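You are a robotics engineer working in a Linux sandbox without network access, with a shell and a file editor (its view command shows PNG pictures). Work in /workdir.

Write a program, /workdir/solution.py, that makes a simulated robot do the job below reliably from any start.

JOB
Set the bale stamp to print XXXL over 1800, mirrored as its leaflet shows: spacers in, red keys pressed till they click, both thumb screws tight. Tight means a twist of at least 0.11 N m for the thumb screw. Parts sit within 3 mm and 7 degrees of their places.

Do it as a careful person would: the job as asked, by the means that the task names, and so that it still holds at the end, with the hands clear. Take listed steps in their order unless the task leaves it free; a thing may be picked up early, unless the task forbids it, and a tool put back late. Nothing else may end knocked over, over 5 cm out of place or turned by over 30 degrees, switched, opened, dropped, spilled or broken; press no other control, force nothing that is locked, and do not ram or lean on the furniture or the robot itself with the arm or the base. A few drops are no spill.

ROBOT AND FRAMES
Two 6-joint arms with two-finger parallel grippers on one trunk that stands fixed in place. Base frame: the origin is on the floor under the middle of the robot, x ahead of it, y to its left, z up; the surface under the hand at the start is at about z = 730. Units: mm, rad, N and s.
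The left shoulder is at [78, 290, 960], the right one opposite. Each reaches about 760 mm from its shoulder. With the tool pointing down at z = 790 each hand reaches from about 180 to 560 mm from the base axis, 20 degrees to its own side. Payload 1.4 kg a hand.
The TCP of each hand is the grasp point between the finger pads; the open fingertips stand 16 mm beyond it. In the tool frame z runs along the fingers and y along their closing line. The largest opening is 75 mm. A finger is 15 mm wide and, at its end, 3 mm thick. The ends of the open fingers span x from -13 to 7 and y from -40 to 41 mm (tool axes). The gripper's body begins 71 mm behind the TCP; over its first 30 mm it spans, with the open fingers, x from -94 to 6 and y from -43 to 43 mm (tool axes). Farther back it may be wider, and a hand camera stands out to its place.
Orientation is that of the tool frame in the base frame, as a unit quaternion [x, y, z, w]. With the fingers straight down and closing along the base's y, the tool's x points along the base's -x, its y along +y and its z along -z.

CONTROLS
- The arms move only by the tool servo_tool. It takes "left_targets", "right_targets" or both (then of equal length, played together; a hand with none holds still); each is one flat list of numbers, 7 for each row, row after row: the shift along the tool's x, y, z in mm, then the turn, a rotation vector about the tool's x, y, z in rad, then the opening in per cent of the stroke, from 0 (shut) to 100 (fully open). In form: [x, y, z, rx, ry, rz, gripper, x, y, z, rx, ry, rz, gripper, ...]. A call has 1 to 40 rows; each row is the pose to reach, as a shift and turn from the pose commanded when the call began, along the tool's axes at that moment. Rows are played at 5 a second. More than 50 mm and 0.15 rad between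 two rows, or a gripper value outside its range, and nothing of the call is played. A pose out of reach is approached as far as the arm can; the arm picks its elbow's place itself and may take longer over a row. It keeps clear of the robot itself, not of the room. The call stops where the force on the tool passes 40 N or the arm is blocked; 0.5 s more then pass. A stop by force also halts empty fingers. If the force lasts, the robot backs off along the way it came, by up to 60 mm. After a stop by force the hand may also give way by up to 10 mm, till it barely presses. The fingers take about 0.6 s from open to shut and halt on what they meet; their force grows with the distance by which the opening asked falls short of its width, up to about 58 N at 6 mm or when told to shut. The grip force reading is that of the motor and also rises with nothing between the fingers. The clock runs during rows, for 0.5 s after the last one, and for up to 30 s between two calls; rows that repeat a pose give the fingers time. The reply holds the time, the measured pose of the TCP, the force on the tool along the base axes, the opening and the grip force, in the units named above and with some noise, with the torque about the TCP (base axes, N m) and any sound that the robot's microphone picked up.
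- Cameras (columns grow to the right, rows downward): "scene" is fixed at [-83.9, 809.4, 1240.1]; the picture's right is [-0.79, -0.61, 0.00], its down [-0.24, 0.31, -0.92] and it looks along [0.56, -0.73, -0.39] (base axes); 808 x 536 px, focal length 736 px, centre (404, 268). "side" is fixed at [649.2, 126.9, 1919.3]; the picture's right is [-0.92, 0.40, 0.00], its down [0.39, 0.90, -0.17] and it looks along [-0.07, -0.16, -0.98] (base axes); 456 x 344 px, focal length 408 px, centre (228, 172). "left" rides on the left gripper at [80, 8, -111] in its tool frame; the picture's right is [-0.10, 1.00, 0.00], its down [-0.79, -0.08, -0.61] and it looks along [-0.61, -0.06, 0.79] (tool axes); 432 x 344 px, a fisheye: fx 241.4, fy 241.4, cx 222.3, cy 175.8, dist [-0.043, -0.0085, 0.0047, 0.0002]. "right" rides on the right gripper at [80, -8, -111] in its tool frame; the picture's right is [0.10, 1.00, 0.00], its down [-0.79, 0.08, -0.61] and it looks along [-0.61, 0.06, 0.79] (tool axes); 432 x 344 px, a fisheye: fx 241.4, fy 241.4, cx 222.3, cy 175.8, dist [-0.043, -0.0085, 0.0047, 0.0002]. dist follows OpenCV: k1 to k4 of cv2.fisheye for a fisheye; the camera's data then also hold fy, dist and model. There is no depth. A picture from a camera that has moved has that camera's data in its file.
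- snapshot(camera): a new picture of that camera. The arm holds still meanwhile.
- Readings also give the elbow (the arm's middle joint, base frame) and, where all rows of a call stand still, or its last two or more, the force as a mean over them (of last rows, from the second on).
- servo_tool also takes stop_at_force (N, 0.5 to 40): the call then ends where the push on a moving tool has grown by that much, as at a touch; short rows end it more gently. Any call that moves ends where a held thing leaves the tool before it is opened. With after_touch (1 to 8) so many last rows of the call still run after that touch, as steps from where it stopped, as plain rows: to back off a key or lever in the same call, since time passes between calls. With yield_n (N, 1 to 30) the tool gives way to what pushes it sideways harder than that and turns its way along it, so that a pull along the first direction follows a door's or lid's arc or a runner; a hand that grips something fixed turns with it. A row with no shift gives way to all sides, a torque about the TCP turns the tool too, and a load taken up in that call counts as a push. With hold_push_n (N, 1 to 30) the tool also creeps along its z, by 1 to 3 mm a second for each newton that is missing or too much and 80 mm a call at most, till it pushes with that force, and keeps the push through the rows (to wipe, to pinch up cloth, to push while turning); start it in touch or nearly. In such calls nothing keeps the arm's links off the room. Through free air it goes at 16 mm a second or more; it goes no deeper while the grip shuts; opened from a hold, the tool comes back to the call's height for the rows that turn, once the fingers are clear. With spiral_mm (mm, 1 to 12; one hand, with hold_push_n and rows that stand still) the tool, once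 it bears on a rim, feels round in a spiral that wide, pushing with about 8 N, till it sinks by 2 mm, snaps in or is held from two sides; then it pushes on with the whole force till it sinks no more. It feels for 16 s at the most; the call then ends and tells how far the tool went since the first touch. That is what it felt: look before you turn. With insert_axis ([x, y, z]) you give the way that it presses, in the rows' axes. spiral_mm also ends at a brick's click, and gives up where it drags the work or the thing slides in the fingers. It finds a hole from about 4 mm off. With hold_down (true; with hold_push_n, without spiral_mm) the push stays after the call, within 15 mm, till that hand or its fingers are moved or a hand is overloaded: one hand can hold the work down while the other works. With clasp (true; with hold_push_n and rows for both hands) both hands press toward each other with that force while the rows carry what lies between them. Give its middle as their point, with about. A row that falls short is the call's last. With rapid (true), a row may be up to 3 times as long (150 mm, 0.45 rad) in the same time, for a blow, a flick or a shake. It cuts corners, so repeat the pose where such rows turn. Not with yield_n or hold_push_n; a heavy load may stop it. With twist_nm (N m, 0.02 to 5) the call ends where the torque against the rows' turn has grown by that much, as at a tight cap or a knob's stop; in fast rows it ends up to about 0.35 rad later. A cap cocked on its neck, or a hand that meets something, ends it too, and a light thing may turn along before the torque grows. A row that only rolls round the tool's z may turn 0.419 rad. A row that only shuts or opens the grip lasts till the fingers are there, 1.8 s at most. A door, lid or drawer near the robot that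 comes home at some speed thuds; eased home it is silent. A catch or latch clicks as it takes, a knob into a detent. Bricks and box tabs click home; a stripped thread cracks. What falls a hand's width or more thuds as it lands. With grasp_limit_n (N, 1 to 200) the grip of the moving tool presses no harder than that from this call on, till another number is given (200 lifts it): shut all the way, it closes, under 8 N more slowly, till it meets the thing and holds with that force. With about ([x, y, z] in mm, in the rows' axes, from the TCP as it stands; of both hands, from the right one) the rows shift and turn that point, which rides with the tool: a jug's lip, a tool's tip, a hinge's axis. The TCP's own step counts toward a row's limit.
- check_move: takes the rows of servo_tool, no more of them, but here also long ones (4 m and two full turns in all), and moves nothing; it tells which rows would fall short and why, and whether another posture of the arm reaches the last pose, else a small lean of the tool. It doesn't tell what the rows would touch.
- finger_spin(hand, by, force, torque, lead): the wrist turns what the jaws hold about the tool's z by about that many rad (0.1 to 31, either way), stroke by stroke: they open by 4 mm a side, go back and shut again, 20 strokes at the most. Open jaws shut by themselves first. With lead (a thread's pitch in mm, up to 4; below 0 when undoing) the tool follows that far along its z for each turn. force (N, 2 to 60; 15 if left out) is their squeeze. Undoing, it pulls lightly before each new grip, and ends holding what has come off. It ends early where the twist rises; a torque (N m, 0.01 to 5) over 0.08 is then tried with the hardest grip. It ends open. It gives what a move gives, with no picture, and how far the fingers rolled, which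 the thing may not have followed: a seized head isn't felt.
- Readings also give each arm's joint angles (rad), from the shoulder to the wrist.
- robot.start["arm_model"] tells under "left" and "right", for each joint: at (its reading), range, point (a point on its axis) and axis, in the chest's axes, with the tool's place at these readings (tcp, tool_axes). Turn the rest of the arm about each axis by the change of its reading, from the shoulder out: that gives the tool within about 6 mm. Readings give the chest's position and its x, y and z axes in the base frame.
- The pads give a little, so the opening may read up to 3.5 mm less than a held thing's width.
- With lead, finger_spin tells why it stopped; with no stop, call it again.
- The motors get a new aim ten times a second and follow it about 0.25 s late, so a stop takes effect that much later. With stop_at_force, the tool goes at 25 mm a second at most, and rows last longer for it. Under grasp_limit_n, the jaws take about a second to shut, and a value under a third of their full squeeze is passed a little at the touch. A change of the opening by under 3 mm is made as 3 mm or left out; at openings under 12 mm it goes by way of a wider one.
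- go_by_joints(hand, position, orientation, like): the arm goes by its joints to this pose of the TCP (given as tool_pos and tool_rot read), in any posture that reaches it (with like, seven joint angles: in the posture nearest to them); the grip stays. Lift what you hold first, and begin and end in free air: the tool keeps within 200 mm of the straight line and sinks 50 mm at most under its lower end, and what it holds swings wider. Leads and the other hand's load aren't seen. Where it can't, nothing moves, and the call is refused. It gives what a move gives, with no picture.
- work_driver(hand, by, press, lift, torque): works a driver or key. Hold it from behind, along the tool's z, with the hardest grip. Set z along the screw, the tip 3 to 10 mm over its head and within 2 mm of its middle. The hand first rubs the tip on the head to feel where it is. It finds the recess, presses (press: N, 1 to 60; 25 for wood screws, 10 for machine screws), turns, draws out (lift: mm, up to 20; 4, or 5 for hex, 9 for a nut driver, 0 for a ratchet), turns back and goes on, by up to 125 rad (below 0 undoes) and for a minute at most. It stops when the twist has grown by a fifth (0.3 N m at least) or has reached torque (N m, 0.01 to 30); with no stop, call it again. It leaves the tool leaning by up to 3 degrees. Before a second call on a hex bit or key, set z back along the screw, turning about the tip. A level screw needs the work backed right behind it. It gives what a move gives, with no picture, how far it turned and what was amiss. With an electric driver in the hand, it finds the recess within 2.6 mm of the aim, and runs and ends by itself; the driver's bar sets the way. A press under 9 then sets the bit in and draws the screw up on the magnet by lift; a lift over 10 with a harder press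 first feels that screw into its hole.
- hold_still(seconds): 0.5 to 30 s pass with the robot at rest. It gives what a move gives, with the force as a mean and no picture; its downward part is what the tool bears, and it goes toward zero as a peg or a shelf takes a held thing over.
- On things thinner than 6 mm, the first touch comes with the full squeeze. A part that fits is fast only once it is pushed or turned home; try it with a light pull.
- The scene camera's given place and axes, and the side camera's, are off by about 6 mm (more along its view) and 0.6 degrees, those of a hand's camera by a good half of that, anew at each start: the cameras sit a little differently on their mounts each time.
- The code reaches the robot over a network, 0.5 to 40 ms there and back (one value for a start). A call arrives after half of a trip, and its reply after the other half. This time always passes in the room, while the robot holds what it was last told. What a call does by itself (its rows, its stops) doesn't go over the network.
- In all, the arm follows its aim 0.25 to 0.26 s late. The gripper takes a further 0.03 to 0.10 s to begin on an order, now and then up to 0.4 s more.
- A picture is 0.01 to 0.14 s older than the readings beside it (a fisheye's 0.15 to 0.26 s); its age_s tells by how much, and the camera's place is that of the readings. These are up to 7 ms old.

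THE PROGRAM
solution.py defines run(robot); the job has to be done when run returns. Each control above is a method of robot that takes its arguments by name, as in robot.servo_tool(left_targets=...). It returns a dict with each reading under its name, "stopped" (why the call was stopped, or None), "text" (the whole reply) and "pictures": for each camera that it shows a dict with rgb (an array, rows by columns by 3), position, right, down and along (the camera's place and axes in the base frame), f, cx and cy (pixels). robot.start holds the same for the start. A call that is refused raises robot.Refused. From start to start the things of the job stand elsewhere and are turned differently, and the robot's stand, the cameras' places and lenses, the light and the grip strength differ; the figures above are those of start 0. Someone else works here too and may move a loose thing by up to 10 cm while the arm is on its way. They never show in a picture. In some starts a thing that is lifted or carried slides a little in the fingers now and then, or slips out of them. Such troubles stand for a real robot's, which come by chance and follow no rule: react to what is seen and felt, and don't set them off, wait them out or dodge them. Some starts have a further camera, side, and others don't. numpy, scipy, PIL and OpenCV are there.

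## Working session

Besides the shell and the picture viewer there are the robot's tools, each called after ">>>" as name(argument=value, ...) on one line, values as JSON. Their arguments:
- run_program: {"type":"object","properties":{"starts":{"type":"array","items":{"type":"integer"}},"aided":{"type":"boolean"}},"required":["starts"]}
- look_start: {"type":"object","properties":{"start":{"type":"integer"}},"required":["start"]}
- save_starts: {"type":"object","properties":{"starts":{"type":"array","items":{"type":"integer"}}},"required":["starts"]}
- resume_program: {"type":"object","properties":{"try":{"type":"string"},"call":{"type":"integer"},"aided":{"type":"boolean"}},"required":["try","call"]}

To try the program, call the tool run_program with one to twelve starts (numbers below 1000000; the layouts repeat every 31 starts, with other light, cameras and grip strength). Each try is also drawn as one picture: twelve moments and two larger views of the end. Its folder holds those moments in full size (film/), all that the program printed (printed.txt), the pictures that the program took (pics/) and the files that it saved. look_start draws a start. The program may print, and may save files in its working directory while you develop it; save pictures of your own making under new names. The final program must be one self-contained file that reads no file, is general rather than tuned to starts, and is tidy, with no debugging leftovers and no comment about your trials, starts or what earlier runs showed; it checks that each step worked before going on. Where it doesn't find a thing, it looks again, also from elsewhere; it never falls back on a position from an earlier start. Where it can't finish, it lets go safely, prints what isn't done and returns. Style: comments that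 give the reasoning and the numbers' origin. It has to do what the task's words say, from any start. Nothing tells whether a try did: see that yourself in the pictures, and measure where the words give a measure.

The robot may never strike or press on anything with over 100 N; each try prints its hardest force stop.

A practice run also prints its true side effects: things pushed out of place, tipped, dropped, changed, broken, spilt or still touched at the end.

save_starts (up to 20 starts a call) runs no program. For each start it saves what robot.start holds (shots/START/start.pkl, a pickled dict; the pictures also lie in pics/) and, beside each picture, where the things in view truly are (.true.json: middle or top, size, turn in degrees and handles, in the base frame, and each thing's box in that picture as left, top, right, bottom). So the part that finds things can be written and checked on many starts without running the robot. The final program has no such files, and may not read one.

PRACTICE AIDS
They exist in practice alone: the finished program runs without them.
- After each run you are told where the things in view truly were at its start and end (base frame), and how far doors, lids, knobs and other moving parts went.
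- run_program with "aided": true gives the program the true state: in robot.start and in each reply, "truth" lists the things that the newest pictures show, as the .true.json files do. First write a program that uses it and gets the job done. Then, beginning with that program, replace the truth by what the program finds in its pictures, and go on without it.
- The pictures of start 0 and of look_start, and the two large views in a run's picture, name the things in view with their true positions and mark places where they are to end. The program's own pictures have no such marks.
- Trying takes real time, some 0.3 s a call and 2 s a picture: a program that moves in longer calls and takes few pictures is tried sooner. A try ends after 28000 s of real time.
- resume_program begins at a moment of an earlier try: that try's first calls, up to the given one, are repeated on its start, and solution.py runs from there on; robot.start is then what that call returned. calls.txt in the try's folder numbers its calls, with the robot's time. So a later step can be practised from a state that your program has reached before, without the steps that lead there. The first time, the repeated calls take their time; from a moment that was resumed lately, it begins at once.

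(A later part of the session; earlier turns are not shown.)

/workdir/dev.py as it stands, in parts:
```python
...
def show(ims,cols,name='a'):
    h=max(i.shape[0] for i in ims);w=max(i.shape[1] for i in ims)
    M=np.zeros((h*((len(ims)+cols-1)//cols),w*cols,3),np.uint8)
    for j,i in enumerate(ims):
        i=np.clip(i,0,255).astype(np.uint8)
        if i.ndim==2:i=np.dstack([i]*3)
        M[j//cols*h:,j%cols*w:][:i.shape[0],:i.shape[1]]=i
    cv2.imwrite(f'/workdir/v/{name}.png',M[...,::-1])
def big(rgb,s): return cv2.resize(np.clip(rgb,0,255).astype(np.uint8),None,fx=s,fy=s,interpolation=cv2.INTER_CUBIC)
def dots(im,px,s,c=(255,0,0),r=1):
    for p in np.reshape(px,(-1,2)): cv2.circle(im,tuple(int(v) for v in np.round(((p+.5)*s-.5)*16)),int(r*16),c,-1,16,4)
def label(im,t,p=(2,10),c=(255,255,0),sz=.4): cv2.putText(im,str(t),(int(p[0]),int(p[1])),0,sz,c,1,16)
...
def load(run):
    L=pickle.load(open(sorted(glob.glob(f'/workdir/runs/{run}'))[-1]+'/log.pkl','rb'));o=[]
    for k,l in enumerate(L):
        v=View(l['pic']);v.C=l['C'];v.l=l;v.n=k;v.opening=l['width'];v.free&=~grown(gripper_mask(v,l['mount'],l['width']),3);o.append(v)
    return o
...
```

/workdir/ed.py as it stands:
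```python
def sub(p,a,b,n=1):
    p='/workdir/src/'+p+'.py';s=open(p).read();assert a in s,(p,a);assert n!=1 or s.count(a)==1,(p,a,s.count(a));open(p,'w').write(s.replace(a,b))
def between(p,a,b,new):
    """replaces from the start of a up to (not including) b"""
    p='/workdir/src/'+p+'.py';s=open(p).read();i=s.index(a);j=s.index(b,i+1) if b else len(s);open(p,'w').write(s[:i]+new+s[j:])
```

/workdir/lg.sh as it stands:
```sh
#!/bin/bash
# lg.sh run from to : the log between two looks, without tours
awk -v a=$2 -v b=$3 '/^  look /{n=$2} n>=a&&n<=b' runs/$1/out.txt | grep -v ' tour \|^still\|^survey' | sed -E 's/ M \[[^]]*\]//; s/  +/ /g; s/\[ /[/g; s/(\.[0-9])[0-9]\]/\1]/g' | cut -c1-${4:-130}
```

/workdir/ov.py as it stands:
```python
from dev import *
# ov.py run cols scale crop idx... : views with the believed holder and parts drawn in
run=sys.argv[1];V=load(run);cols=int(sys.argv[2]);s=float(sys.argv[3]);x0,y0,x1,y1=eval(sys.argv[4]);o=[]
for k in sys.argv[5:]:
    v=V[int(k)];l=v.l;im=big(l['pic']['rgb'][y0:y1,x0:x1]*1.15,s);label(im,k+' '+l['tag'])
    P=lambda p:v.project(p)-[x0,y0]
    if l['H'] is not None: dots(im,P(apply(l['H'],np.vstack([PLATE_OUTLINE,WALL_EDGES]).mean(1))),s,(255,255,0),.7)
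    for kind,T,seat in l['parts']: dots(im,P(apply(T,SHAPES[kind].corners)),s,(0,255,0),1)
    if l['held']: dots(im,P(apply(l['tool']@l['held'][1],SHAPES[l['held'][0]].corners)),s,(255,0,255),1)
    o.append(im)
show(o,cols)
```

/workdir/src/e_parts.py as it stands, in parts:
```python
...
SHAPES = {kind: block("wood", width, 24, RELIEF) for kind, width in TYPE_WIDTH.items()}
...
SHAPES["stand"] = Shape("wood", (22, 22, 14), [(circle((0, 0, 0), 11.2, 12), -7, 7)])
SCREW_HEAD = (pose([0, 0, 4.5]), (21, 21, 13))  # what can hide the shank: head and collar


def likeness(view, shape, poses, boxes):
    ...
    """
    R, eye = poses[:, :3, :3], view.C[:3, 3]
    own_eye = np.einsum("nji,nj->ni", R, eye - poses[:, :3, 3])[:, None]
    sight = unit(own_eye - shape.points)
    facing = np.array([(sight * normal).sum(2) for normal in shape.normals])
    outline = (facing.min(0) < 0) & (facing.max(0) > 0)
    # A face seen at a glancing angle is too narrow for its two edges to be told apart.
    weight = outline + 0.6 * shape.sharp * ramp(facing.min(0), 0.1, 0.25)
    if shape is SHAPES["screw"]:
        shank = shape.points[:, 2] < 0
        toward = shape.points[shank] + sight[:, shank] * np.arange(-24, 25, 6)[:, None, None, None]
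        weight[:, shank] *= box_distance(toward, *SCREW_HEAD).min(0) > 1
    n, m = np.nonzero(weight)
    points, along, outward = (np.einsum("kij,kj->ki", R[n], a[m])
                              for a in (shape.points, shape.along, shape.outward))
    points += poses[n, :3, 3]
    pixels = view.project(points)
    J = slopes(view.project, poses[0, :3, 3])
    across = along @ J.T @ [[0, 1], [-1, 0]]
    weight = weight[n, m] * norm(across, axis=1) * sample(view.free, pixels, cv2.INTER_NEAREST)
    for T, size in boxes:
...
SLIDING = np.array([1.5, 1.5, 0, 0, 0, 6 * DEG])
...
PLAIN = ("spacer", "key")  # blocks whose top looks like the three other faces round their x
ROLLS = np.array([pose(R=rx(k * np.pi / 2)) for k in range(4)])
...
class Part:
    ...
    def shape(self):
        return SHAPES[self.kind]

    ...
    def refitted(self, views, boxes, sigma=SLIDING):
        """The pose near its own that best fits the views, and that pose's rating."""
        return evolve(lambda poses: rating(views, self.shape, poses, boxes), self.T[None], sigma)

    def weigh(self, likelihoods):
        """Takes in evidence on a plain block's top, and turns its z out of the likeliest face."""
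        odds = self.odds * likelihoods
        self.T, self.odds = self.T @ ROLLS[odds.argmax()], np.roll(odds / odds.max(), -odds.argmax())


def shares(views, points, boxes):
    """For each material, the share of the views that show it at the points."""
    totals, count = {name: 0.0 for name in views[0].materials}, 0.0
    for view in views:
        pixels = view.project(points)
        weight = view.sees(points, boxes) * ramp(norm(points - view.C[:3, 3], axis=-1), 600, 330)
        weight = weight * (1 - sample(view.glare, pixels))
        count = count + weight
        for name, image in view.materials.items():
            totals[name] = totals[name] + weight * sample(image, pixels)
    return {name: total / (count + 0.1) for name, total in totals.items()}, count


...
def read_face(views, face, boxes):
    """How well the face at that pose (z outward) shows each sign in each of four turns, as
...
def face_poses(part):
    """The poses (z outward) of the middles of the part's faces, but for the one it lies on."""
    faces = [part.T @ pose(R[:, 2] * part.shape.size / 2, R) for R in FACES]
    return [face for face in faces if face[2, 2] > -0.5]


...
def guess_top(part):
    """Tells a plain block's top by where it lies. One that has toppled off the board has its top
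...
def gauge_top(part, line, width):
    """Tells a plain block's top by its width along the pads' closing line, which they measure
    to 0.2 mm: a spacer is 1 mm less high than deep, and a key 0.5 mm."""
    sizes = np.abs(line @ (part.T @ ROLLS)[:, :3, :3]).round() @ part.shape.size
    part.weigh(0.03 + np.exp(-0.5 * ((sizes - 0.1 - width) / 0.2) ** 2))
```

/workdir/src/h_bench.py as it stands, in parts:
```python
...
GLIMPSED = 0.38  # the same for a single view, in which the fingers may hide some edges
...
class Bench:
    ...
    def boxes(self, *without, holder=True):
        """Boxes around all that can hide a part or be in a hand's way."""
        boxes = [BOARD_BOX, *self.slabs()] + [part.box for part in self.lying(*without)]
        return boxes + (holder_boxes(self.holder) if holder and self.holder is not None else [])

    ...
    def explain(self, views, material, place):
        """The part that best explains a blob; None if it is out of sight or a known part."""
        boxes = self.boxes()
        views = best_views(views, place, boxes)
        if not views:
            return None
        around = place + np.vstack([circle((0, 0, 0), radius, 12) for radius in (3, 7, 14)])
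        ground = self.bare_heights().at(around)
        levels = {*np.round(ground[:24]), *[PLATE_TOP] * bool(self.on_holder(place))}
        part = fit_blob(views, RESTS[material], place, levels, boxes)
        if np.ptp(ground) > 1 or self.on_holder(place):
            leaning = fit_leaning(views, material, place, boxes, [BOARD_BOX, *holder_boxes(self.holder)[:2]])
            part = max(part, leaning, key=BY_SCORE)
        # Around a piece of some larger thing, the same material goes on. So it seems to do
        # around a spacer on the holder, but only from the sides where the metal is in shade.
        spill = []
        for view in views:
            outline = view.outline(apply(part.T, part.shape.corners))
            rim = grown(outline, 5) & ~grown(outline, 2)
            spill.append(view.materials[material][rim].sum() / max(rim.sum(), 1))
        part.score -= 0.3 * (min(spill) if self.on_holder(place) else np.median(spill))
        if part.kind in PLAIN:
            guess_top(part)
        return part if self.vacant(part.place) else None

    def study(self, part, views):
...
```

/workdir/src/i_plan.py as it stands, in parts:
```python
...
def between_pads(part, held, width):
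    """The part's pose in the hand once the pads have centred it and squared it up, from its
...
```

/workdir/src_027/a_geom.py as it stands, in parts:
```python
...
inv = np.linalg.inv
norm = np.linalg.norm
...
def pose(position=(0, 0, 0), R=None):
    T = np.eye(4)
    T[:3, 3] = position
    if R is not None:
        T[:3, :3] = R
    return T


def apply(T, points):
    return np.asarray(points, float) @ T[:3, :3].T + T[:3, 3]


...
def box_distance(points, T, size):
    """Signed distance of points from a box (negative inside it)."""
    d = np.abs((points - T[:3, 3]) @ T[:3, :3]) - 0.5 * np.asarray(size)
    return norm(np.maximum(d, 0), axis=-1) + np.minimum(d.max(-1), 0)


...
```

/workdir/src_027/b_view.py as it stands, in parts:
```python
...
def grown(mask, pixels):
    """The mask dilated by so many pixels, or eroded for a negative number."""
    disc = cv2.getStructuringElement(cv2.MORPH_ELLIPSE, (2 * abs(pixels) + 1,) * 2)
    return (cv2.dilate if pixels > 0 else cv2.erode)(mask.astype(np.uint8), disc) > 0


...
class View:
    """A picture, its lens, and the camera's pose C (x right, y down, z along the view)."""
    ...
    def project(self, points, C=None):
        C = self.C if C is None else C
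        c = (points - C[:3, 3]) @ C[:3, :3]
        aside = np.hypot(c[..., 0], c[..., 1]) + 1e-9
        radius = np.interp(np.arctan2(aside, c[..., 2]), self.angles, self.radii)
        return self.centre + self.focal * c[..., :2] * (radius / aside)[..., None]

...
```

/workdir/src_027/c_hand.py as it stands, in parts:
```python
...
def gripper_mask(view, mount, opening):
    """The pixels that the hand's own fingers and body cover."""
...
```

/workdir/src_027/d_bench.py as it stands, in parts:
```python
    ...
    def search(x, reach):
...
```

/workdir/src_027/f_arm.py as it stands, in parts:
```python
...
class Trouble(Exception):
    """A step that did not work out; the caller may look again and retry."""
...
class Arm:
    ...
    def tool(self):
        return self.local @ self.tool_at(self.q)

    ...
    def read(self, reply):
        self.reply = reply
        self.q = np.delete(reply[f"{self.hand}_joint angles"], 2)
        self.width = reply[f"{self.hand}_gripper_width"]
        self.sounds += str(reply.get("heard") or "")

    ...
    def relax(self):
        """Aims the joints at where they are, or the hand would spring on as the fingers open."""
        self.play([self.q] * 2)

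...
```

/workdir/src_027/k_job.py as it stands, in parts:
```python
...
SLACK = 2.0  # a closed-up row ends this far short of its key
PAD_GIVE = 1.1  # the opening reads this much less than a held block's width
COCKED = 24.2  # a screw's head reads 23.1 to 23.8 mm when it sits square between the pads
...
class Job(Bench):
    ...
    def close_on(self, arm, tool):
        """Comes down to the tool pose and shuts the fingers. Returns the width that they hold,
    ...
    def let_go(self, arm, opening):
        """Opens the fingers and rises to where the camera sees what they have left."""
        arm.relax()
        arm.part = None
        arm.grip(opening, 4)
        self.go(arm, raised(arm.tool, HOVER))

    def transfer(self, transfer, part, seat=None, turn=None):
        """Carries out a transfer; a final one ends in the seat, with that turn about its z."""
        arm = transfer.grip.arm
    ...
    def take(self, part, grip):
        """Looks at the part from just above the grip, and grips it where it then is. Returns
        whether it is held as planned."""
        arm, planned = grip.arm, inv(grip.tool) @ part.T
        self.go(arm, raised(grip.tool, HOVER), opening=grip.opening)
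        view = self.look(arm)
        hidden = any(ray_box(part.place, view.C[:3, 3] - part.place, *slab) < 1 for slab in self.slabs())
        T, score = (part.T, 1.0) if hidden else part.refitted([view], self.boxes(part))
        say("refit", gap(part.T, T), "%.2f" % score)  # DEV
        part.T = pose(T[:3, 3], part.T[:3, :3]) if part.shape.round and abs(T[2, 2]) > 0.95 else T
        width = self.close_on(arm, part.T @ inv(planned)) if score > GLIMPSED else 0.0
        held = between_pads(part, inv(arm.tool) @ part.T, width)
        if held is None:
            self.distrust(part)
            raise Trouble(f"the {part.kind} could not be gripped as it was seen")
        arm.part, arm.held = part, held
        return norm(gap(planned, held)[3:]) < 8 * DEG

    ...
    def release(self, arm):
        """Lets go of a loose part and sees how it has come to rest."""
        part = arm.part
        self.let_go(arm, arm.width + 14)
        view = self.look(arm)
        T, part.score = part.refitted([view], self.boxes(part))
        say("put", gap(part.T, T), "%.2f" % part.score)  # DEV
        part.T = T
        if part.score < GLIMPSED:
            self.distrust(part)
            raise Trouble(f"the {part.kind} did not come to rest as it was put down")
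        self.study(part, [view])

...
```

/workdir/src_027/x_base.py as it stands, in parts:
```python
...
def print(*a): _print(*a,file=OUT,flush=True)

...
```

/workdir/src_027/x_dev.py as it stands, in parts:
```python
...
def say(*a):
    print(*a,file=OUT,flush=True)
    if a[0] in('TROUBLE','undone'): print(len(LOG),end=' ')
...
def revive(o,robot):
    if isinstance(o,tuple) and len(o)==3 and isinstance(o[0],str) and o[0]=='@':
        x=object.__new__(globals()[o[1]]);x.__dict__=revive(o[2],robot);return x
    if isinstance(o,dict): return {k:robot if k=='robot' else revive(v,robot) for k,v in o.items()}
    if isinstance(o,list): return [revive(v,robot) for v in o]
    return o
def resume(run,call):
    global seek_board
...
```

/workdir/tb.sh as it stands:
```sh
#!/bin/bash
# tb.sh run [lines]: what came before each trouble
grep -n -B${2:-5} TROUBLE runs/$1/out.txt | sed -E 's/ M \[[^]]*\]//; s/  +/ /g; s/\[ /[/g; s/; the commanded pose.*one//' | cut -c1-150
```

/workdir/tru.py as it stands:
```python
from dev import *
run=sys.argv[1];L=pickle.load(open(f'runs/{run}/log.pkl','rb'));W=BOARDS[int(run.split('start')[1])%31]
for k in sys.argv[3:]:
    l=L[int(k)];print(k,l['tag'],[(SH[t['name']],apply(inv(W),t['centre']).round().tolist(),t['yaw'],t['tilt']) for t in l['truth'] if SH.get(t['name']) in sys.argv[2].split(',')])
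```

```bash
cd /workdir && python - <<'E'
from ed import *
between('e_parts','    def weigh(self','def shares(','''    def weigh(self, likelihoods):
        """Takes in evidence on a plain block's top, and turns its z out of the likeliest face.
        Returns which of the ROLLS that took."""
        odds = self.odds * likelihoods
        roll = odds.argmax()
        self.T, self.odds = self.T @ ROLLS[roll], np.roll(odds / odds.max(), -roll)
        return roll


''')
sub('e_parts','''    sizes = np.abs(line @ (part.T @ ROLLS)[:, :3, :3]).round() @ part.shape.size
    part.weigh(0.03 + np.exp(-0.5 * ((sizes - 0.1 - width) / 0.2) ** 2))
''','''    across = np.abs(line @ (part.T @ ROLLS)[:, :3, :3])
    if across.max() > 0.8:  # gripped on two corners, it may have twisted either way
        part.weigh(0.03 + np.exp(-0.5 * ((part.shape.size[across.argmax(1)] - width) / 0.2) ** 2))
''')
sub('k_job','PAD_GIVE = 1.1','PAD_GIVE = 1.2')
sub('k_job','''        held = between_pads(part, inv(arm.tool) @ part.T, width)
''','''        if part.kind in PLAIN:
            gauge_top(part, arm.tool[:3, 1], width)
        held = between_pads(part, inv(arm.tool) @ part.T, width)
''')
sub('k_job','''        arm.relax()
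        return arm.latched
''','''        arm.relax()
        # It latches only with its top up, so each press in vain speaks for another face.
        if not arm.latched and (roll := arm.part.weigh([0.33, 1, 1, 1])):
            arm.held = arm.held @ ROLLS[roll]
            raise Trouble("a key does not latch this way up")
        return arm.latched
''')
sub('x_dev','''x.__dict__=revive(o[2],robot);return x''','''x.__dict__=revive(o[2],robot)
        if o[1]=='Part' and not hasattr(x,'odds'):
            x.odds=np.ones(4)
            if x.kind in PLAIN and x.seat is None: guess_top(x)
        return x''')
E
./lg.sh 027_start59 96 112 150 | grep -v "^step"| head -60; ./tb.sh 027_start59 4 | tail -36
```

```text
 look 96 l tighten [-0.72 0.67 0.1] 0.77 0.45 [-22.33 40.73 -0.6] 
 stroke 180 [-1. 1. -6. -5. 10. 7.] l 992.9 at [-107.73 42.03 42.5] F [2.2, -0.6, 3.0] w 23.2
 look 97 l tighten [-0.22 0.51 0.7] 0.76 0.44 [-22.22 40.73 -0.6] 
 stroke 179 [-0. -1. -6. -2. 0. 10.] l 1014.9 at [-106.61 40.38 42.3] F [-0.7, 2.4, -1.6] w 23.2
 look 98 l tighten [-0.32 -0.03 0.3] 0.75 0.43 [-22.36 40.5 -0.4] 
 stroke 180 [0. -3. 2. -7. 2. 1.] l 1036.5 at [-106.98 40.23 41.4 ] F [2.8, 0.2, 1.2] w 23.2
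 look 99 l tighten [-0.57 0.59 0.7] 0.75 0.43 [-22.36 40.64 -0.6] 
 stroke 180 [-1. -6. 4. -13. 5. 8.] l 1058.5 at [-107.32 41.26 41.7] F [1.4, 1.7, 0.6] w 23.2
 look 100 l tighten [-0.76 0.61 0.4] 0.76 0.45 [-22.3 40.67 -0.6] 
 stroke 179 [-1. -2. -3. -6. 5. 13.] l 1080.2 at [-107.55 41.37 40.9] F [-2.2, 2.5, -1.6] w 23.2
 look 101 l tighten [-0.12 0.23 0.3] 0.76 0.45 [-22.07 40.74 -0.6] 
 stroke 179 [-0. -3. 0. -8. 4. 10.] l 1102.1 at [-107.15 40.77 40.1] F [1.9, -0.5, 1.8] w 23.2
 look 102 l tighten [-0.69 0.24 0.2] 0.76 0.45 [-21.9 40.76 -0.7] 
 stroke 179 [-1. -2. -3. -7. 4. 9.] l 1123.8 at [-107.08 41.63 40.1 ] F [1.1, 0.8, 0.9] w 23.2
 look 103 l tighten [-0.44 0.54 0.2] 0.74 0.43 [-21.84 40.91 -0.7] 
 stroke 179 [1. -0. -4. -5. 5. 13.] l 1151.1 at [-106.65 40.93 39.0] F [-0.3, 0.7, -0.1] w 23.2
 look 104 l tighten [0.14 -0.3 0.1] 0.74 0.44 [-21.72 41.08 -0.7] 
 stroke 179 [-1. -4. 1. -12. -2. 11.] l 1178.6 at [-106.3 41.17 38.5] F [3.1, -1.5, 1.6] w 23.2
 look 105 l tighten [-0.24 -0.14 -0.1] 0.73 0.44 [-21.71 41.09 -0.8] 
EVENT 1196.3 stopped in row 5 (left hand): the torque grew by the amount asked; the commanded pose is now the measured one None
 stroke 13 [-199. 73. -141. 74. -1. 2719.] l 1196.3 at [-107.28 43.02 38.2] F [1.3, -1.6, 3.6] w 23.2
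 look 106 l tighten [-0.2 -0.16 -0.1] 0.74 0.48 [-21.76 42.44 -1.6] 
EVENT 1209.4 stopped in row 3 (left hand): the torque grew by the amount asked; the commanded pose is now the measured one None
 stroke 2 [-202. 45. -85. 38. -1. 2908.] l 1209.4 at [-105.95 46.88 37.5] F [4.0, -1.4, 4.0] w 23.5
tight after 6.02
 look 107 l tighten [-0.28 -0.26 0.0] 0.82 0.47 [-21.94 43.67 -3.2] 
transfer screw [151.93 208.66 1. ] [0. 0. -1.] right 5.34 False tilt -25 [70. 125. 14.6] [-0.97 0. -0.2]
 look 108 r take [-1.2 -0.34 0.2] 0.67 0.00 [-21.85 43.66 -3.2] 
refit [0.22 -0.4 0. 0. -0. -0.0] 0.66
 shut r 1234.6 at [147.28 205.6 10.9] F [0.2, 0.7, 3.0] w 23.8
 look 109 r carry [-0.56 0.71 1.4] 0.83 0.72 [-20.59 43.89 -3.1] 
in hand [0.25 0.69 0.7]
 down r 1244.7 at [79.11 123.74 22.4] F [-1.4, -0.2, 0.6] w 23.8
gone? screw [70.97 123.79 12.2 ] 0.16744263 0.7916667
 look 110 r release [-0.3 0.35 0.9] 0.90 0.80 [-20.92 43.5 -2.9] STALE
put [3.91 -0.63 0. 0. -0. 0.1] 0.08
TROUBLE the screw did not come to rest as it was put down 
 land r look_from h12 off [-0.4 -0.7 -3. ] lag [1 1 5 3 6 9] [3.2, 1.5, 1.0] [0.34 0.77 1.07 1.06 1.48 -0.4]
--
309- down r 1244.7 at [79.11 123.74 22.42] F [-1.4, -0.2, 0.6] w 23.8
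310-gone? screw [70.97 123.79 12.2 ] 0.16744263 0.7916667
311- look 110 r release [-0.3 0.35 0.93] 0.90 0.80 [-20.92 43.5 -2.91] STALE
312-put [3.91 -0.63 0. 0. -0. 0.19] 0.08
313:TROUBLE the screw did not come to rest as it was put down 
--
350-transfer screw [94.94 132.18 8.82] [0.11 0.78 0.62] right 0.71 True tilt 0 [64.23 38.72 25.7 ] [0. 0. 1.]
351- land r take h12 off [-0.1 -2.2 -2.9] lag [3 9 -6 15 8 7] [-0.6, 0.0, -0.2] [0.29 1.19 0.69 1.22 1.57 0.45]
352- look 139 r take [1.4 -1.27 -0.86] 0.77 0.60 [-21.97 43.73 -3.22] 
353-refit [0.06 0.33 0. -0. -0. -0.01] 0.36
354:TROUBLE the screw could not be gripped as it was seen 
--
388-transfer screw [94.82 132.3 8.82] [0.12 0.78 0.62] right 1.71 True tilt 0 [64.28 39.18 25.7 ] [0. 0. 1.]
389- land r take h12 off [0.1 -0.8 -3.3] lag [1 7 -3 7 8 8] [3.6, 0.6, -0.1] [0.29 1.19 0.69 1.22 1.57 0.46]
390- look 168 r take [0.93 -2.16 -1.42] 0.76 0.61 [-21.98 43.75 -3.25] 
391-refit [0.27 0.5 0. -0. 0. -0.03] 0.36
392:TROUBLE the screw could not be gripped as it was seen 
--
422-step at call 667
423-transfer screw [94.73 132.46 8.82] [0.13 0.78 0.62] right 2.71 True tilt 0 [64.53 38.58 25.7 ] [0. 0. 1.]
424- look 196 r take [0.59 -1.64 -0.22] 0.76 0.65 [-22.08 43.76 -3.22] 
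425-refit [0.68 0.04 0. -0. -0. -0. ] 0.38
426:TROUBLE the screw could not be gripped as it was seen 
--
460-transfer screw [94.77 132.32 8.82] [0.12 0.78 0.62] right 3.71 True tilt 0 [64.15 38.77 25.7 ] [0. 0. 1.]
461- land r take h12 off [0. -1.4 -2.9] lag [1 2 5 5 8 11] [2.7, 0.9, -0.5] [0.29 1.18 0.7 1.21 1.57 0.47]
462- look 225 r take [1.21 -1.69 -1.21] 0.77 0.62 [-21.98 43.72 -3.23] 
463-refit [0.33 0.34 0. -0. 0. 0.01] 0.36
464:TROUBLE the screw could not be gripped as it was seen 
--
502-in hand [0.75 0.39 0.46]
503- down l 2487.9 at [76.68 -50.87 26.1 ] F [-0.9, 1.0, 0.5] w 23.5
504- look 255 l release [-0.13 -0.28 -0.39] 0.85 0.57 [-22.21 43.47 -3.08] 
505-put [-2.76 8.61 0. 0. -0. 0.33] 0.37
506:TROUBLE the screw did not come to rest as it was put down 
```

```bash
cd /workdir && python tru.py 027_start59 screw 108 109 110 139 255; python ov.py 027_start59 3 2.5 150,100,300,240 108 109 110 139 253 255; grep "^survey" runs/027_start59/out.txt | tail -6 | grep -o "screw[^ ]*" | tr '\n' ' '; ./lg.sh 027_start59 252 290 | grep -v "stroke\|tighten\|look"
```

```text
108 take [('screw', [153.0, 208.0, 1.0], 94.0, 180), ('screw', [-107.0, 48.0, 20.0], 27.0, 0)]
109 carry [('screw', [71.0, 125.0, 46.0], 27.0, 105), ('screw', [-107.0, 48.0, 20.0], 27.0, 0)]
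110 release [('screw', [95.0, 132.0, 9.0], -18.0, 52), ('screw', [-107.0, 48.0, 20.0], 27.0, 0)]
139 take [('screw', [95.0, 132.0, 9.0], -18.0, 52), ('screw', [-107.0, 48.0, 20.0], 27.0, 0)]
255 release [('screw', [69.0, -41.0, 12.0], 180.0, 90), ('screw', [-107.0, 48.0, 20.0], 27.0, 0)]
screw^(95,132)0.43 screw^(95,132)0.43 screw^(95,132)0.45 screw^(95,132)0.40 screw^(95,132)0.44 screw^(69,-41)0.48 step at call 790
transfer screw [94.6 132.29 8.8] [0.12 0.78 0.6] left 4.22 False tilt 50 [70. -50. 12.2] [1. -0. -0.]
refit [0.41 1.4 0. 0. -0. -0.0] 0.59
 shut l 2478.1 at [95.51 131.25 22.5] F [-1.1, -0.2, 0.6] w 23.5
 land l carry h12 off [-1.7 -0.4 -2.6] lag [-1 1 8 2 5 8] [0.7, -1.9, -0.1] [1. 1.07 0.94 0.95 1.43 -0.5]
in hand [0.75 0.39 0.4]
 down l 2487.9 at [76.68 -50.87 26.1 ] F [-0.9, 1.0, 0.5] w 23.5
put [-2.76 8.61 0. 0. -0. 0.3] 0.37
TROUBLE the screw did not come to rest as it was put down 
step at call 802
step at call 831
transfer screw [68.64 -40.83 12.2 ] [1. -0.01 0. ] right 0.75 True tilt -36 [64.41 38.97 25.7 ] [0. 0. 1.]
refit [0.01 0.29 0. 0. -0. 0.0] 0.55
 shut r 2605.6 at [83.62 -39.8 20.9] F [-0.6, -0.3, 0.9] w 23.2
in hand [0.25 0.58 0.6]
 screw in [0.54 -0.24 1.7] r 2615.9 at [57.82 32.28 40.6] F [-0.9, 0.7, 3.6] w 23.2
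screw stands 0.48
step at call 842
EVENT 2901.8 stopped in row 4 (right hand): the torque grew by the amount asked; the commanded pose is now the measured one None
EVENT 2914.3 stopped in row 3 (right hand): the torque grew by the amount asked; the commanded pose is now the measured one None
tight after 6.00
undone []
```

View /workdir/v/a.png

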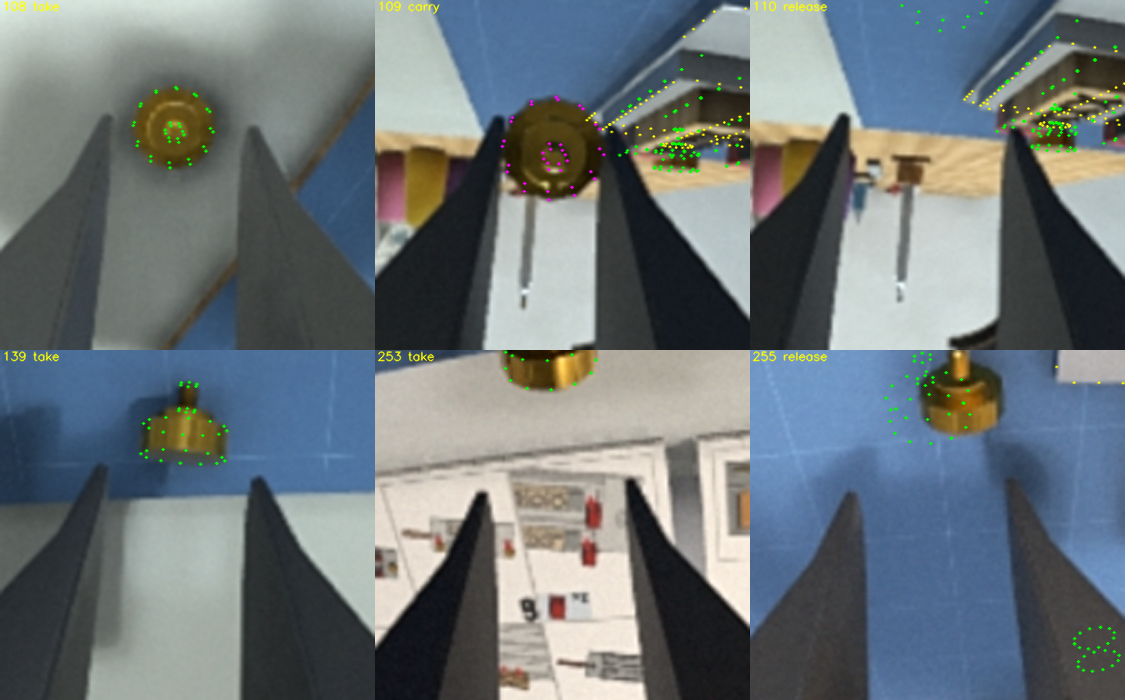

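```bash
cd /workdir && cat > t48.py <<'E'
from dev import *
# collects near views of screws that lie or lean, with the believed pose
out=[]
for run in sorted(glob.glob('runs/02[567]_start*')):
    txt=open(run+'/out.txt').read()
    import re
    if not re.search(r'transfer screw \[[^]]*\] \[[^]]*(0\.62|-?0\.  |-?0\.)\]',txt): continue
    L=pickle.load(open(run+'/log.pkl','rb'))
    for k,l in enumerate(L):
        if l['tag'] not in('take',): continue
        for kind,T,seat in l['parts']:
            if kind=='screw' and abs(T[2,2])<.9 and norm(T[:3,3]-l['tool'][:3,3])<80: out.append((run[5:],k,l,T))
pickle.dump(out,open('screws.pkl','wb'));print(len(out))
E
python t48.py; cat > t49.py <<'E'
from dev import *
ims=[]
for run,k,l,T in pickle.load(open('screws.pkl','rb')):
    v=View(l['pic']);v.C=l['C'];v.free&=~grown(gripper_mask(v,l['mount'],l['width']),2)
    T,sc=Part('screw',T,0).refitted([v],[]);p=v.project(T[:3,3]).round().astype(int)-28
    im=big(v.rgb[p[1]:p[1]+56,p[0]:p[0]+56],4);dots(im,v.project(apply(T,SHAPES['screw'].corners))-p,4,(0,255,0),.8);label(im,f'{run[-7:]} {k} {sc:.2f} {T[2,2]:.1f}');ims.append(im)
    print(round(sc,2),end=' ')
show(ims[:20],5)
E
python t49.py
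```

```text
Traceback (most recent call last):
  File "/workdir/t48.py", line 8, in <module>
    L=pickle.load(open(run+'/log.pkl','rb'))
                  ~~~~^^^^^^^^^^^^^^^^^^^^^
FileNotFoundError: [Errno 2] No such file or directory: 'runs/025_start47/log.pkl'
Traceback (most recent call last):
  File "/workdir/t49.py", line 3, in <module>
    for run,k,l,T in pickle.load(open('screws.pkl','rb')):
                                 ~~~~^^^^^^^^^^^^^^^^^^^
FileNotFoundError: [Errno 2] No such file or directory: 'screws.pkl'
```

View /workdir/v/a.png

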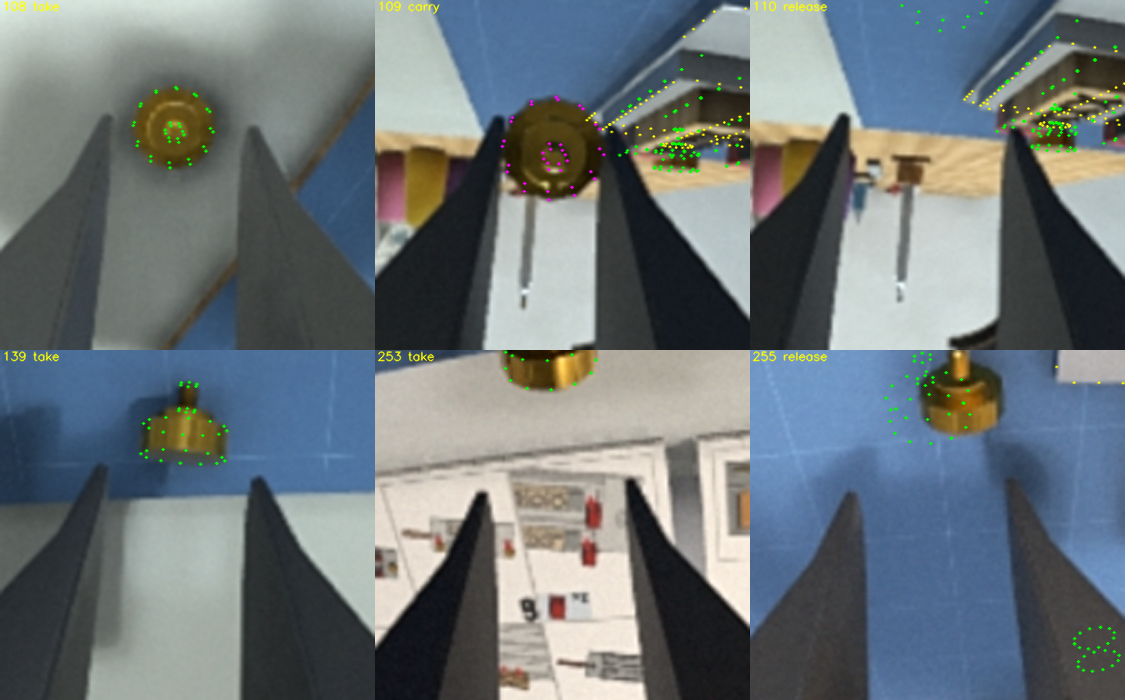

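```bash
cd /workdir && sed -i "s|    import re|    import re\n    if not os.path.exists(run+'/log.pkl'): continue|" t48.py && python t48.py && python t49.py
```

```text
18
0.75 0.58 0.55 0.63 0.63 0.55 0.7 0.6 0.47 0.49 0.59 0.36 0.36 0.38 0.36 0.59 0.55 0.49 
```

View /workdir/v/a.png

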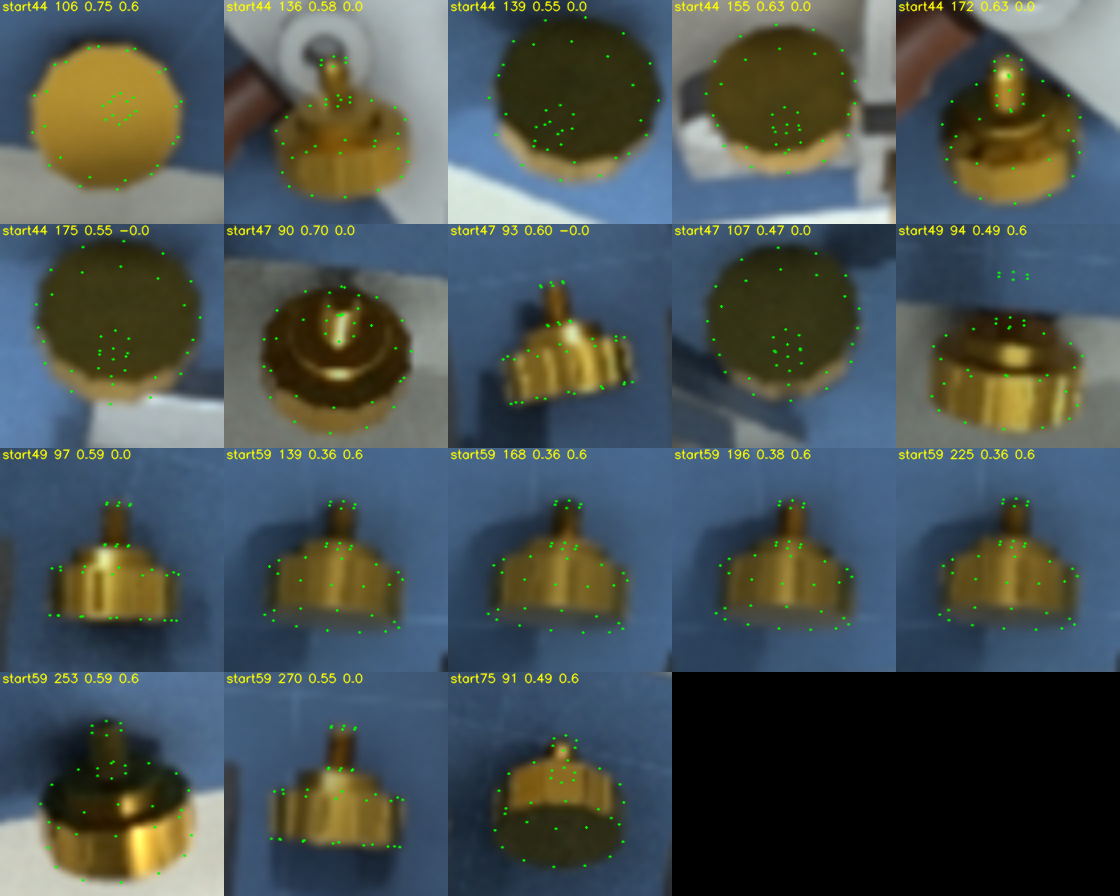

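```bash
cd /workdir && python - <<'E'
from ed import *
sub('e_parts','''SCREW_HEAD = (pose([0, 0, 4.5]), (21, 21, 13))  # what can hide the shank: head and collar
''','''# Brass does not show against brass: a screw's shank against its head and collar, or the head's
# lower rim against the collar.
SCREW_OVERLAPS = [(SHAPES["screw"].points[:, 2] < 0, (pose([0, 0, 4.5]), (21, 21, 13))),
                  (SHAPES["screw"].points[:, 2] == 2, (pose([0, 0, -1]), (15, 15, 5)))]
''')
between('e_parts','    if shape is SHAPES["screw"]:','    n, m = np.nonzero(weight)','''    for edges, box in SCREW_OVERLAPS if shape is SHAPES["screw"] else []:
        toward = shape.points[edges] + sight[:, edges] * np.arange(-24, 25, 6)[:, None, None, None]
        weight[:, edges] *= box_distance(toward, *box).min(0) > 1
''')
sub('k_job','''        width = self.close_on(arm, part.T @ inv(planned)) if score > GLIMPSED else 0.0
''','''        there = score > min(GLIMPSED, 0.72 * part.score)  # less is asked of one that never showed well
        width = self.close_on(arm, part.T @ inv(planned)) if there else 0.0
''')
sub('k_job','''        T, part.score = part.refitted([view], self.boxes(part))
        say("put"''','''        T, part.score = part.refitted([view], self.boxes(part), SLIDING * (2.5 if part.shape.round else 1))
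        say("put"''')
sub('k_job','"""Lets go of a loose part and sees how it has come to rest."""','"""Lets go of a loose part and sees how it has come to rest; a screw may roll a little."""')
E
python t49.py; echo; ./lg.sh 027_start48 24 110 150 | grep -v "^step\|land\|in hand\|^ in\|slid\|stands" | grep -v "take\|carry\|set_block" | awk 'NR<14||NR>30' | head -70
```

```text
0.75 0.61 0.56 0.65 0.63 0.57 0.67 0.6 0.48 0.52 0.6 0.35 0.35 0.36 0.36 0.65 0.55 0.44 
 look 25 r visit [-0.49 1.53 -0.1] 0.67 0.81 [-0.17 60.46 -0.1] STALE
 look 26 l study [1.35 -0.05 0.1] 0.79 0.62 [-0.26 60.19 -0.0] 
 look 27 l study [0.38 -0.12 -0.4] 0.78 0.87 [-0.21 60.03 0.0] 
ring [1. 1.0]
 look 28 l study [1.12 -0.73 -0.0] 0.84 0.17 [-0.21 60.03 0.0] 
 look 29 l study [-0.03 0.49 0.3] 0.85 0.60 [-0.01 60.41 -0.5] 
 look 30 l study [0.9 -0.58 0.0] 0.61 0.68 [-1.5 59.85 -0.2] 
 look 31 l study [0.11 0.62 0.7] 0.67 0.00 [-1.5 59.85 -0.2] 
 look 32 l study [1.49 0.67 0.5] 0.82 0.00 [-1.5 59.85 -0.2] 
 look 33 l study [0.24 -0.44 0.0] 0.70 0.86 [-0.85 60.28 0.0] 
ring [1.2 1.2]
 look 34 l study [0.12 0.88 1.0] 0.75 0.58 [-3.03 59.61 -0.0] 
drag [30. -30. 0. 0. 0. 0.] []
refit [-0.74 0.04 0. 0. 0. 0.0] 0.65
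 shut l 417.9 at [-357.35 -67.59 11.4] F [0.9, 0.6, 1.5] w 17.0
 down l 430.7 at [-286.31 -82.18 23.9] F [-1.7, 0.7, 2.0] w 17.0
 look 48 l release [-0.16 -0.47 0.5 ] 0.85 0.61 [24.49 26.49 -1.2] 
put [-3.07 -1.5 0. -0. -0. 0.0] 0.72
transfer L [-283.29 -77.6 12. ] [0. 0. 1.] left 0.29 True tilt 12 [11.09 54.78 20. ] [0. 0. 1.]
refit [-0.85 -0.33 0. 0. 0. -0.0] 0.68
 shut l 449.7 at [-282.65 -79.06 32. ] F [-0.8, 0.0, 1.4] w 21.0
 down [0.85 -1.56 -1.1] l 463.3 at [13.41 54.74 38.8] F [0.7, -0.3, 6.6] w 21.0
transfer 1 [-227.66 -150.28 12. ] [0. 0. 1.] left 0.30 True tilt 12 [74.25 -1.64 20. ] [0. 0. 1.]
refit [0.1 0.07 0. 0. 0. 0.0] 0.70
 shut l 484.0 at [-221.61 -152.33 31.8] F [0.9, 0.6, -0.7] w 21.0
 down [1.09 -0.47 -1. ] l 499.4 at [69.74 -1.9 39.8] F [-0.8, 0.2, 2.9] w 21.0
transfer wide [-176.39 -195.09 1. ] [0. 0. -1.] left 3.28 False tilt -25 [-245. -125. 12.9] [-0.93 0.25 -0.2]
refit [-0.22 -0.04 0. 0. 0. -0.0] 0.63
 shut l 518.9 at [-171.17 -188.39 15.1] F [-0.8, 0.6, 1.8] w 21.0
 down l 533.1 at [-234.41 -129.35 26.3] F [0.1, -0.7, 1.1] w 21.0
 look 57 l release [0.91 -0.87 0.1] 0.76 0.00 [27.03 27.7 -1.6 ] 
put [-4.77 2.14 0. -0. -0. -0.0] 0.74
 look 58 l study [0.63 -0.14 -0.4] 0.74 0.52 [27.35 28.36 -1.1] 
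 look 59 l study [-0.06 0.55 -0.5] 0.81 0.66 [26.52 26. -1.7] 
 look 60 l study [0.66 0.29 0.3] 0.65 0.00 [26.52 26. -1.7] 
 look 61 l study [0.01 -0.12 0.4] 0.82 0.00 [26.52 26. -1.7] 
TROUBLE no loose 8 was found 
 look 74 l visit [-1.17 0.97 0.5] 0.78 0.79 [27.63 27.43 -1.5] STALE
 look 75 l visit [-0.25 0.14 0.3] 0.75 0.23 [27.63 27.43 -1.5] STALE
 look 76 l visit [-0.92 0.49 0.0] 0.65 0.58 [26.49 27.39 -1.4] STALE
 look 77 l study [1.36 0.14 0.1] 0.83 0.00 [26.49 27.39 -1.4] 
 look 78 l study [1.04 -0.71 -0.4 ] 0.73 0.77 [26.73 28.11 -1.6] 
ring [1.2 1.2]
 look 79 l study [0.03 -0.19 0.9] 0.66 0.00 [26.73 28.11 -1.6] 
 look 80 l study [0.4 0.05 0.1] 0.88 0.70 [25.76 26.85 -2.1 ] 
 look 81 l study [0.37 -0.01 -0.8] 0.78 0.64 [26.52 25.99 -1.9] 
 look 82 l study [0.13 -1.05 0.2] 0.82 0.00 [26.52 25.99 -1.9] 
 look 83 l study [1.27 -0.16 0.0] 0.80 0.75 [27.72 27.53 -1.7] 
 look 84 l study [-0.4 -0.15 -0.3] 0.69 0.85 [27.82 27.74 -1.6] 
ring [0.85 1.0]
transfer narrow [-244.43 -126.34 11. ] [-0.24 -0.97 0. ] left 2.38 False tilt 0 [-245. -125. 11.] [-0.87 0.5 0. ]
refit [-0.6 0.38 0. 0. 0. -0.0] 0.62
 shut l 760.8 at [-245.87 -126.22 21.4] F [0.3, -0.1, 1.3] w 21.0
 down l 771.0 at [-244.39 -123.81 23.4] F [1.4, -0.1, 1.8] w 21.0
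 look 87 l release [0.46 0.25 0.2] 0.89 0.00 [27.82 27.74 -1.6] 
put [0.66 -0.4 0. 0. 0. -0.0] 0.66
 look 88 l study [0.73 -0.12 0.3] 0.85 0.61 [25.73 27.6 -1.4 ] 
 look 89 l study [0.07 -0.08 -0.2] 0.83 0.74 [26.04 26.64 -1.6] 
 look 90 l study [0.63 0.24 0.6] 0.69 0.00 [26.04 26.64 -1.6] 
 look 91 l study [0.51 0.31 0.5] 0.83 0.00 [26.04 26.64 -1.6] 
transfer narrow [-244.87 -126.69 11. ] [-0. -0. -1.] left 2.74 False tilt -36 [-245. -125. 11.7] [-0.96 0.26 -0.0]
refit [0.37 1.1 0. 0. 0. -0.0] 0.59
 shut l 815.5 at [-250.19 -121.97 20.8] F [-0.1, -0.6, -0.1] w 18.7
TROUBLE the narrow could not be gripped as it was seen 
 look 105 l visit [1.29 0.47 0.0] 0.65 0.00 [27.48 27.28 -1.6] STALE
```

```bash
cd /workdir && python tru.py 027_start48 8 55 57 88 110 && cat > t50.py <<'E'
from dev import *
V=load('027_start48');ims=[]
for k in (57,58,59,60,61,88,89,90,91,79):
    v=V[k];l=v.l;kind,T,_=min(l['parts'],key=lambda p:norm(p[1][:2,3]-[-244,-126]));p=v.project(T[:3,3]).round().astype(int)-35
    im=big(v.rgb[p[1]:p[1]+70,p[0]:p[0]+70]*1.2,3);dots(im,v.project(apply(T,SHAPES[kind].corners))-p,3,(0,255,0),.8);label(im,f'{k} {kind}');ims.append(im)
    r=[]
    for f in face_poses(Part(kind,T,0)):
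        s,fine=read_face([v],f,[])
        if fine: b=sorted(s,key=s.get)[-1];r.append(f'{f[:3,2].round(1)} {fine:.2f} {b} {s[b]:.2f}')
    print(k,kind,r)
show(ims,5)
E
python t50.py; ./lg.sh 027_start48 106 190 150 | grep "transfer\|TROUBLE\|shut"| head -24
```

```text
55 take [('8', [-177.0, -195.0, 0.0], -31.0, 90)]
57 release [('8', [-243.0, -126.0, 12.0], 75.0, 180)]
88 study [('8', [-245.0, -126.0, 12.0], -30.0, 180)]
110 tour [('8', [-244.0, -126.0, 12.0], -31.0, 180)]
transfer narrow [-244.09 -125.76 11. ] [0. 0. -1.] left 2.80 False tilt -36 [-245. -125. 9.] [-0.96 0.26 -0.0]
 shut l 1060.5 at [-239.22 -118.05 22.2] F [-0.1, -0.9, 1.7] w 21.0
transfer 8 [-245.57 -125.51 10. ] [-0.96 0.27 -0. ] left 2.41 False tilt -12 [-245. -125. 10.] [-0.87 0.5 -0. ]
 shut l 1134.3 at [-244.61 -121.87 22. ] F [0.1, -0.5, 1.2] w 23.1
transfer 8 [-244.01 -122.45 10. ] [-0.86 0.51 0. ] left 2.35 False tilt 0 [-245. -125. 10.] [-0.87 0.5 0. ]
 shut l 1158.0 at [-242.56 -121.36 21.1] F [1.7, 0.6, 4.4] w 22.9
transfer 8 [-245.11 -124. 10. ] [-0.86 0.51 0. ] left 2.35 False tilt 0 [-245. -125. 10.] [-0.87 0.5 0. ]
 shut l 1181.3 at [-244.6 -124.35 21.0] F [1.7, -0.4, 0.6] w 23.1
transfer 8 [-245.39 -123.99 10. ] [-0.86 0.5 0. ] left 2.35 False tilt 0 [-245. -125. 10.] [-0.87 0.5 0. ]
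 shut l 1204.6 at [-244.85 -122.93 21.0] F [0.7, 0.1, 0.3] w 23.1
transfer 8 [-245.17 -123.35 10. ] [-0.88 0.47 0. ] left 2.35 False tilt 0 [-245. -125. 10.] [-0.87 0.5 0. ]
 shut l 1228.0 at [-244.04 -122.29 21.4] F [0.1, -0.1, 1.7] w 23.1
transfer 8 [-244.93 -122.64 10. ] [-0.86 0.5 0. ] left 2.35 False tilt 0 [-245. -125. 10.] [-0.87 0.5 0. ]
 shut l 1251.3 at [-244.2 -122.07 21.1] F [0.6, -0.6, 2.5] w 23.1
transfer 8 [-245.78 -124.11 10. ] [-0.85 0.53 0. ] left 2.35 False tilt 0 [-245. -125. 10.] [-0.87 0.5 0. ]
 shut l 1274.7 at [-245.57 -123.97 20.4] F [-0.5, -0.2, 0.4] w 23.1
transfer 8 [-246.54 -123.95 10. ] [-0.85 0.52 0. ] left 2.35 False tilt 0 [-245. -125. 10.] [-0.87 0.5 0. ]
 shut l 1298.3 at [-246.27 -123.07 21.1] F [0.1, 0.4, 0.8] w 23.1
transfer 8 [-244.86 -123.88 10. ] [-0.86 0.51 0. ] left 2.35 False tilt 0 [-245. -125. 10.] [-0.87 0.5 0. ]
 shut l 1321.5 at [-244.81 -122.73 21.4] F [-1.4, 0.0, 1.0] w 23.1
transfer 8 [-245.47 -121.65 10. ] [-0.86 0.51 0. ] left 2.35 False tilt 0 [-245. -125. 10.] [-0.87 0.5 0. ]
 shut l 1344.4 at [-244.8 -120.63 21.1] F [0.4, -0.5, 0.6] w 23.1
transfer 8 [-244.71 -121.99 10. ] [-0.86 0.51 0. ] left 2.35 False tilt 0 [-245. -125. 10.] [-0.87 0.5 0. ]
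 shut l 1367.6 at [-243.64 -121.75 20.8] F [0.2, -0.1, 1.0] w 23.1bash:  8830 Killed                     python t50.py
```

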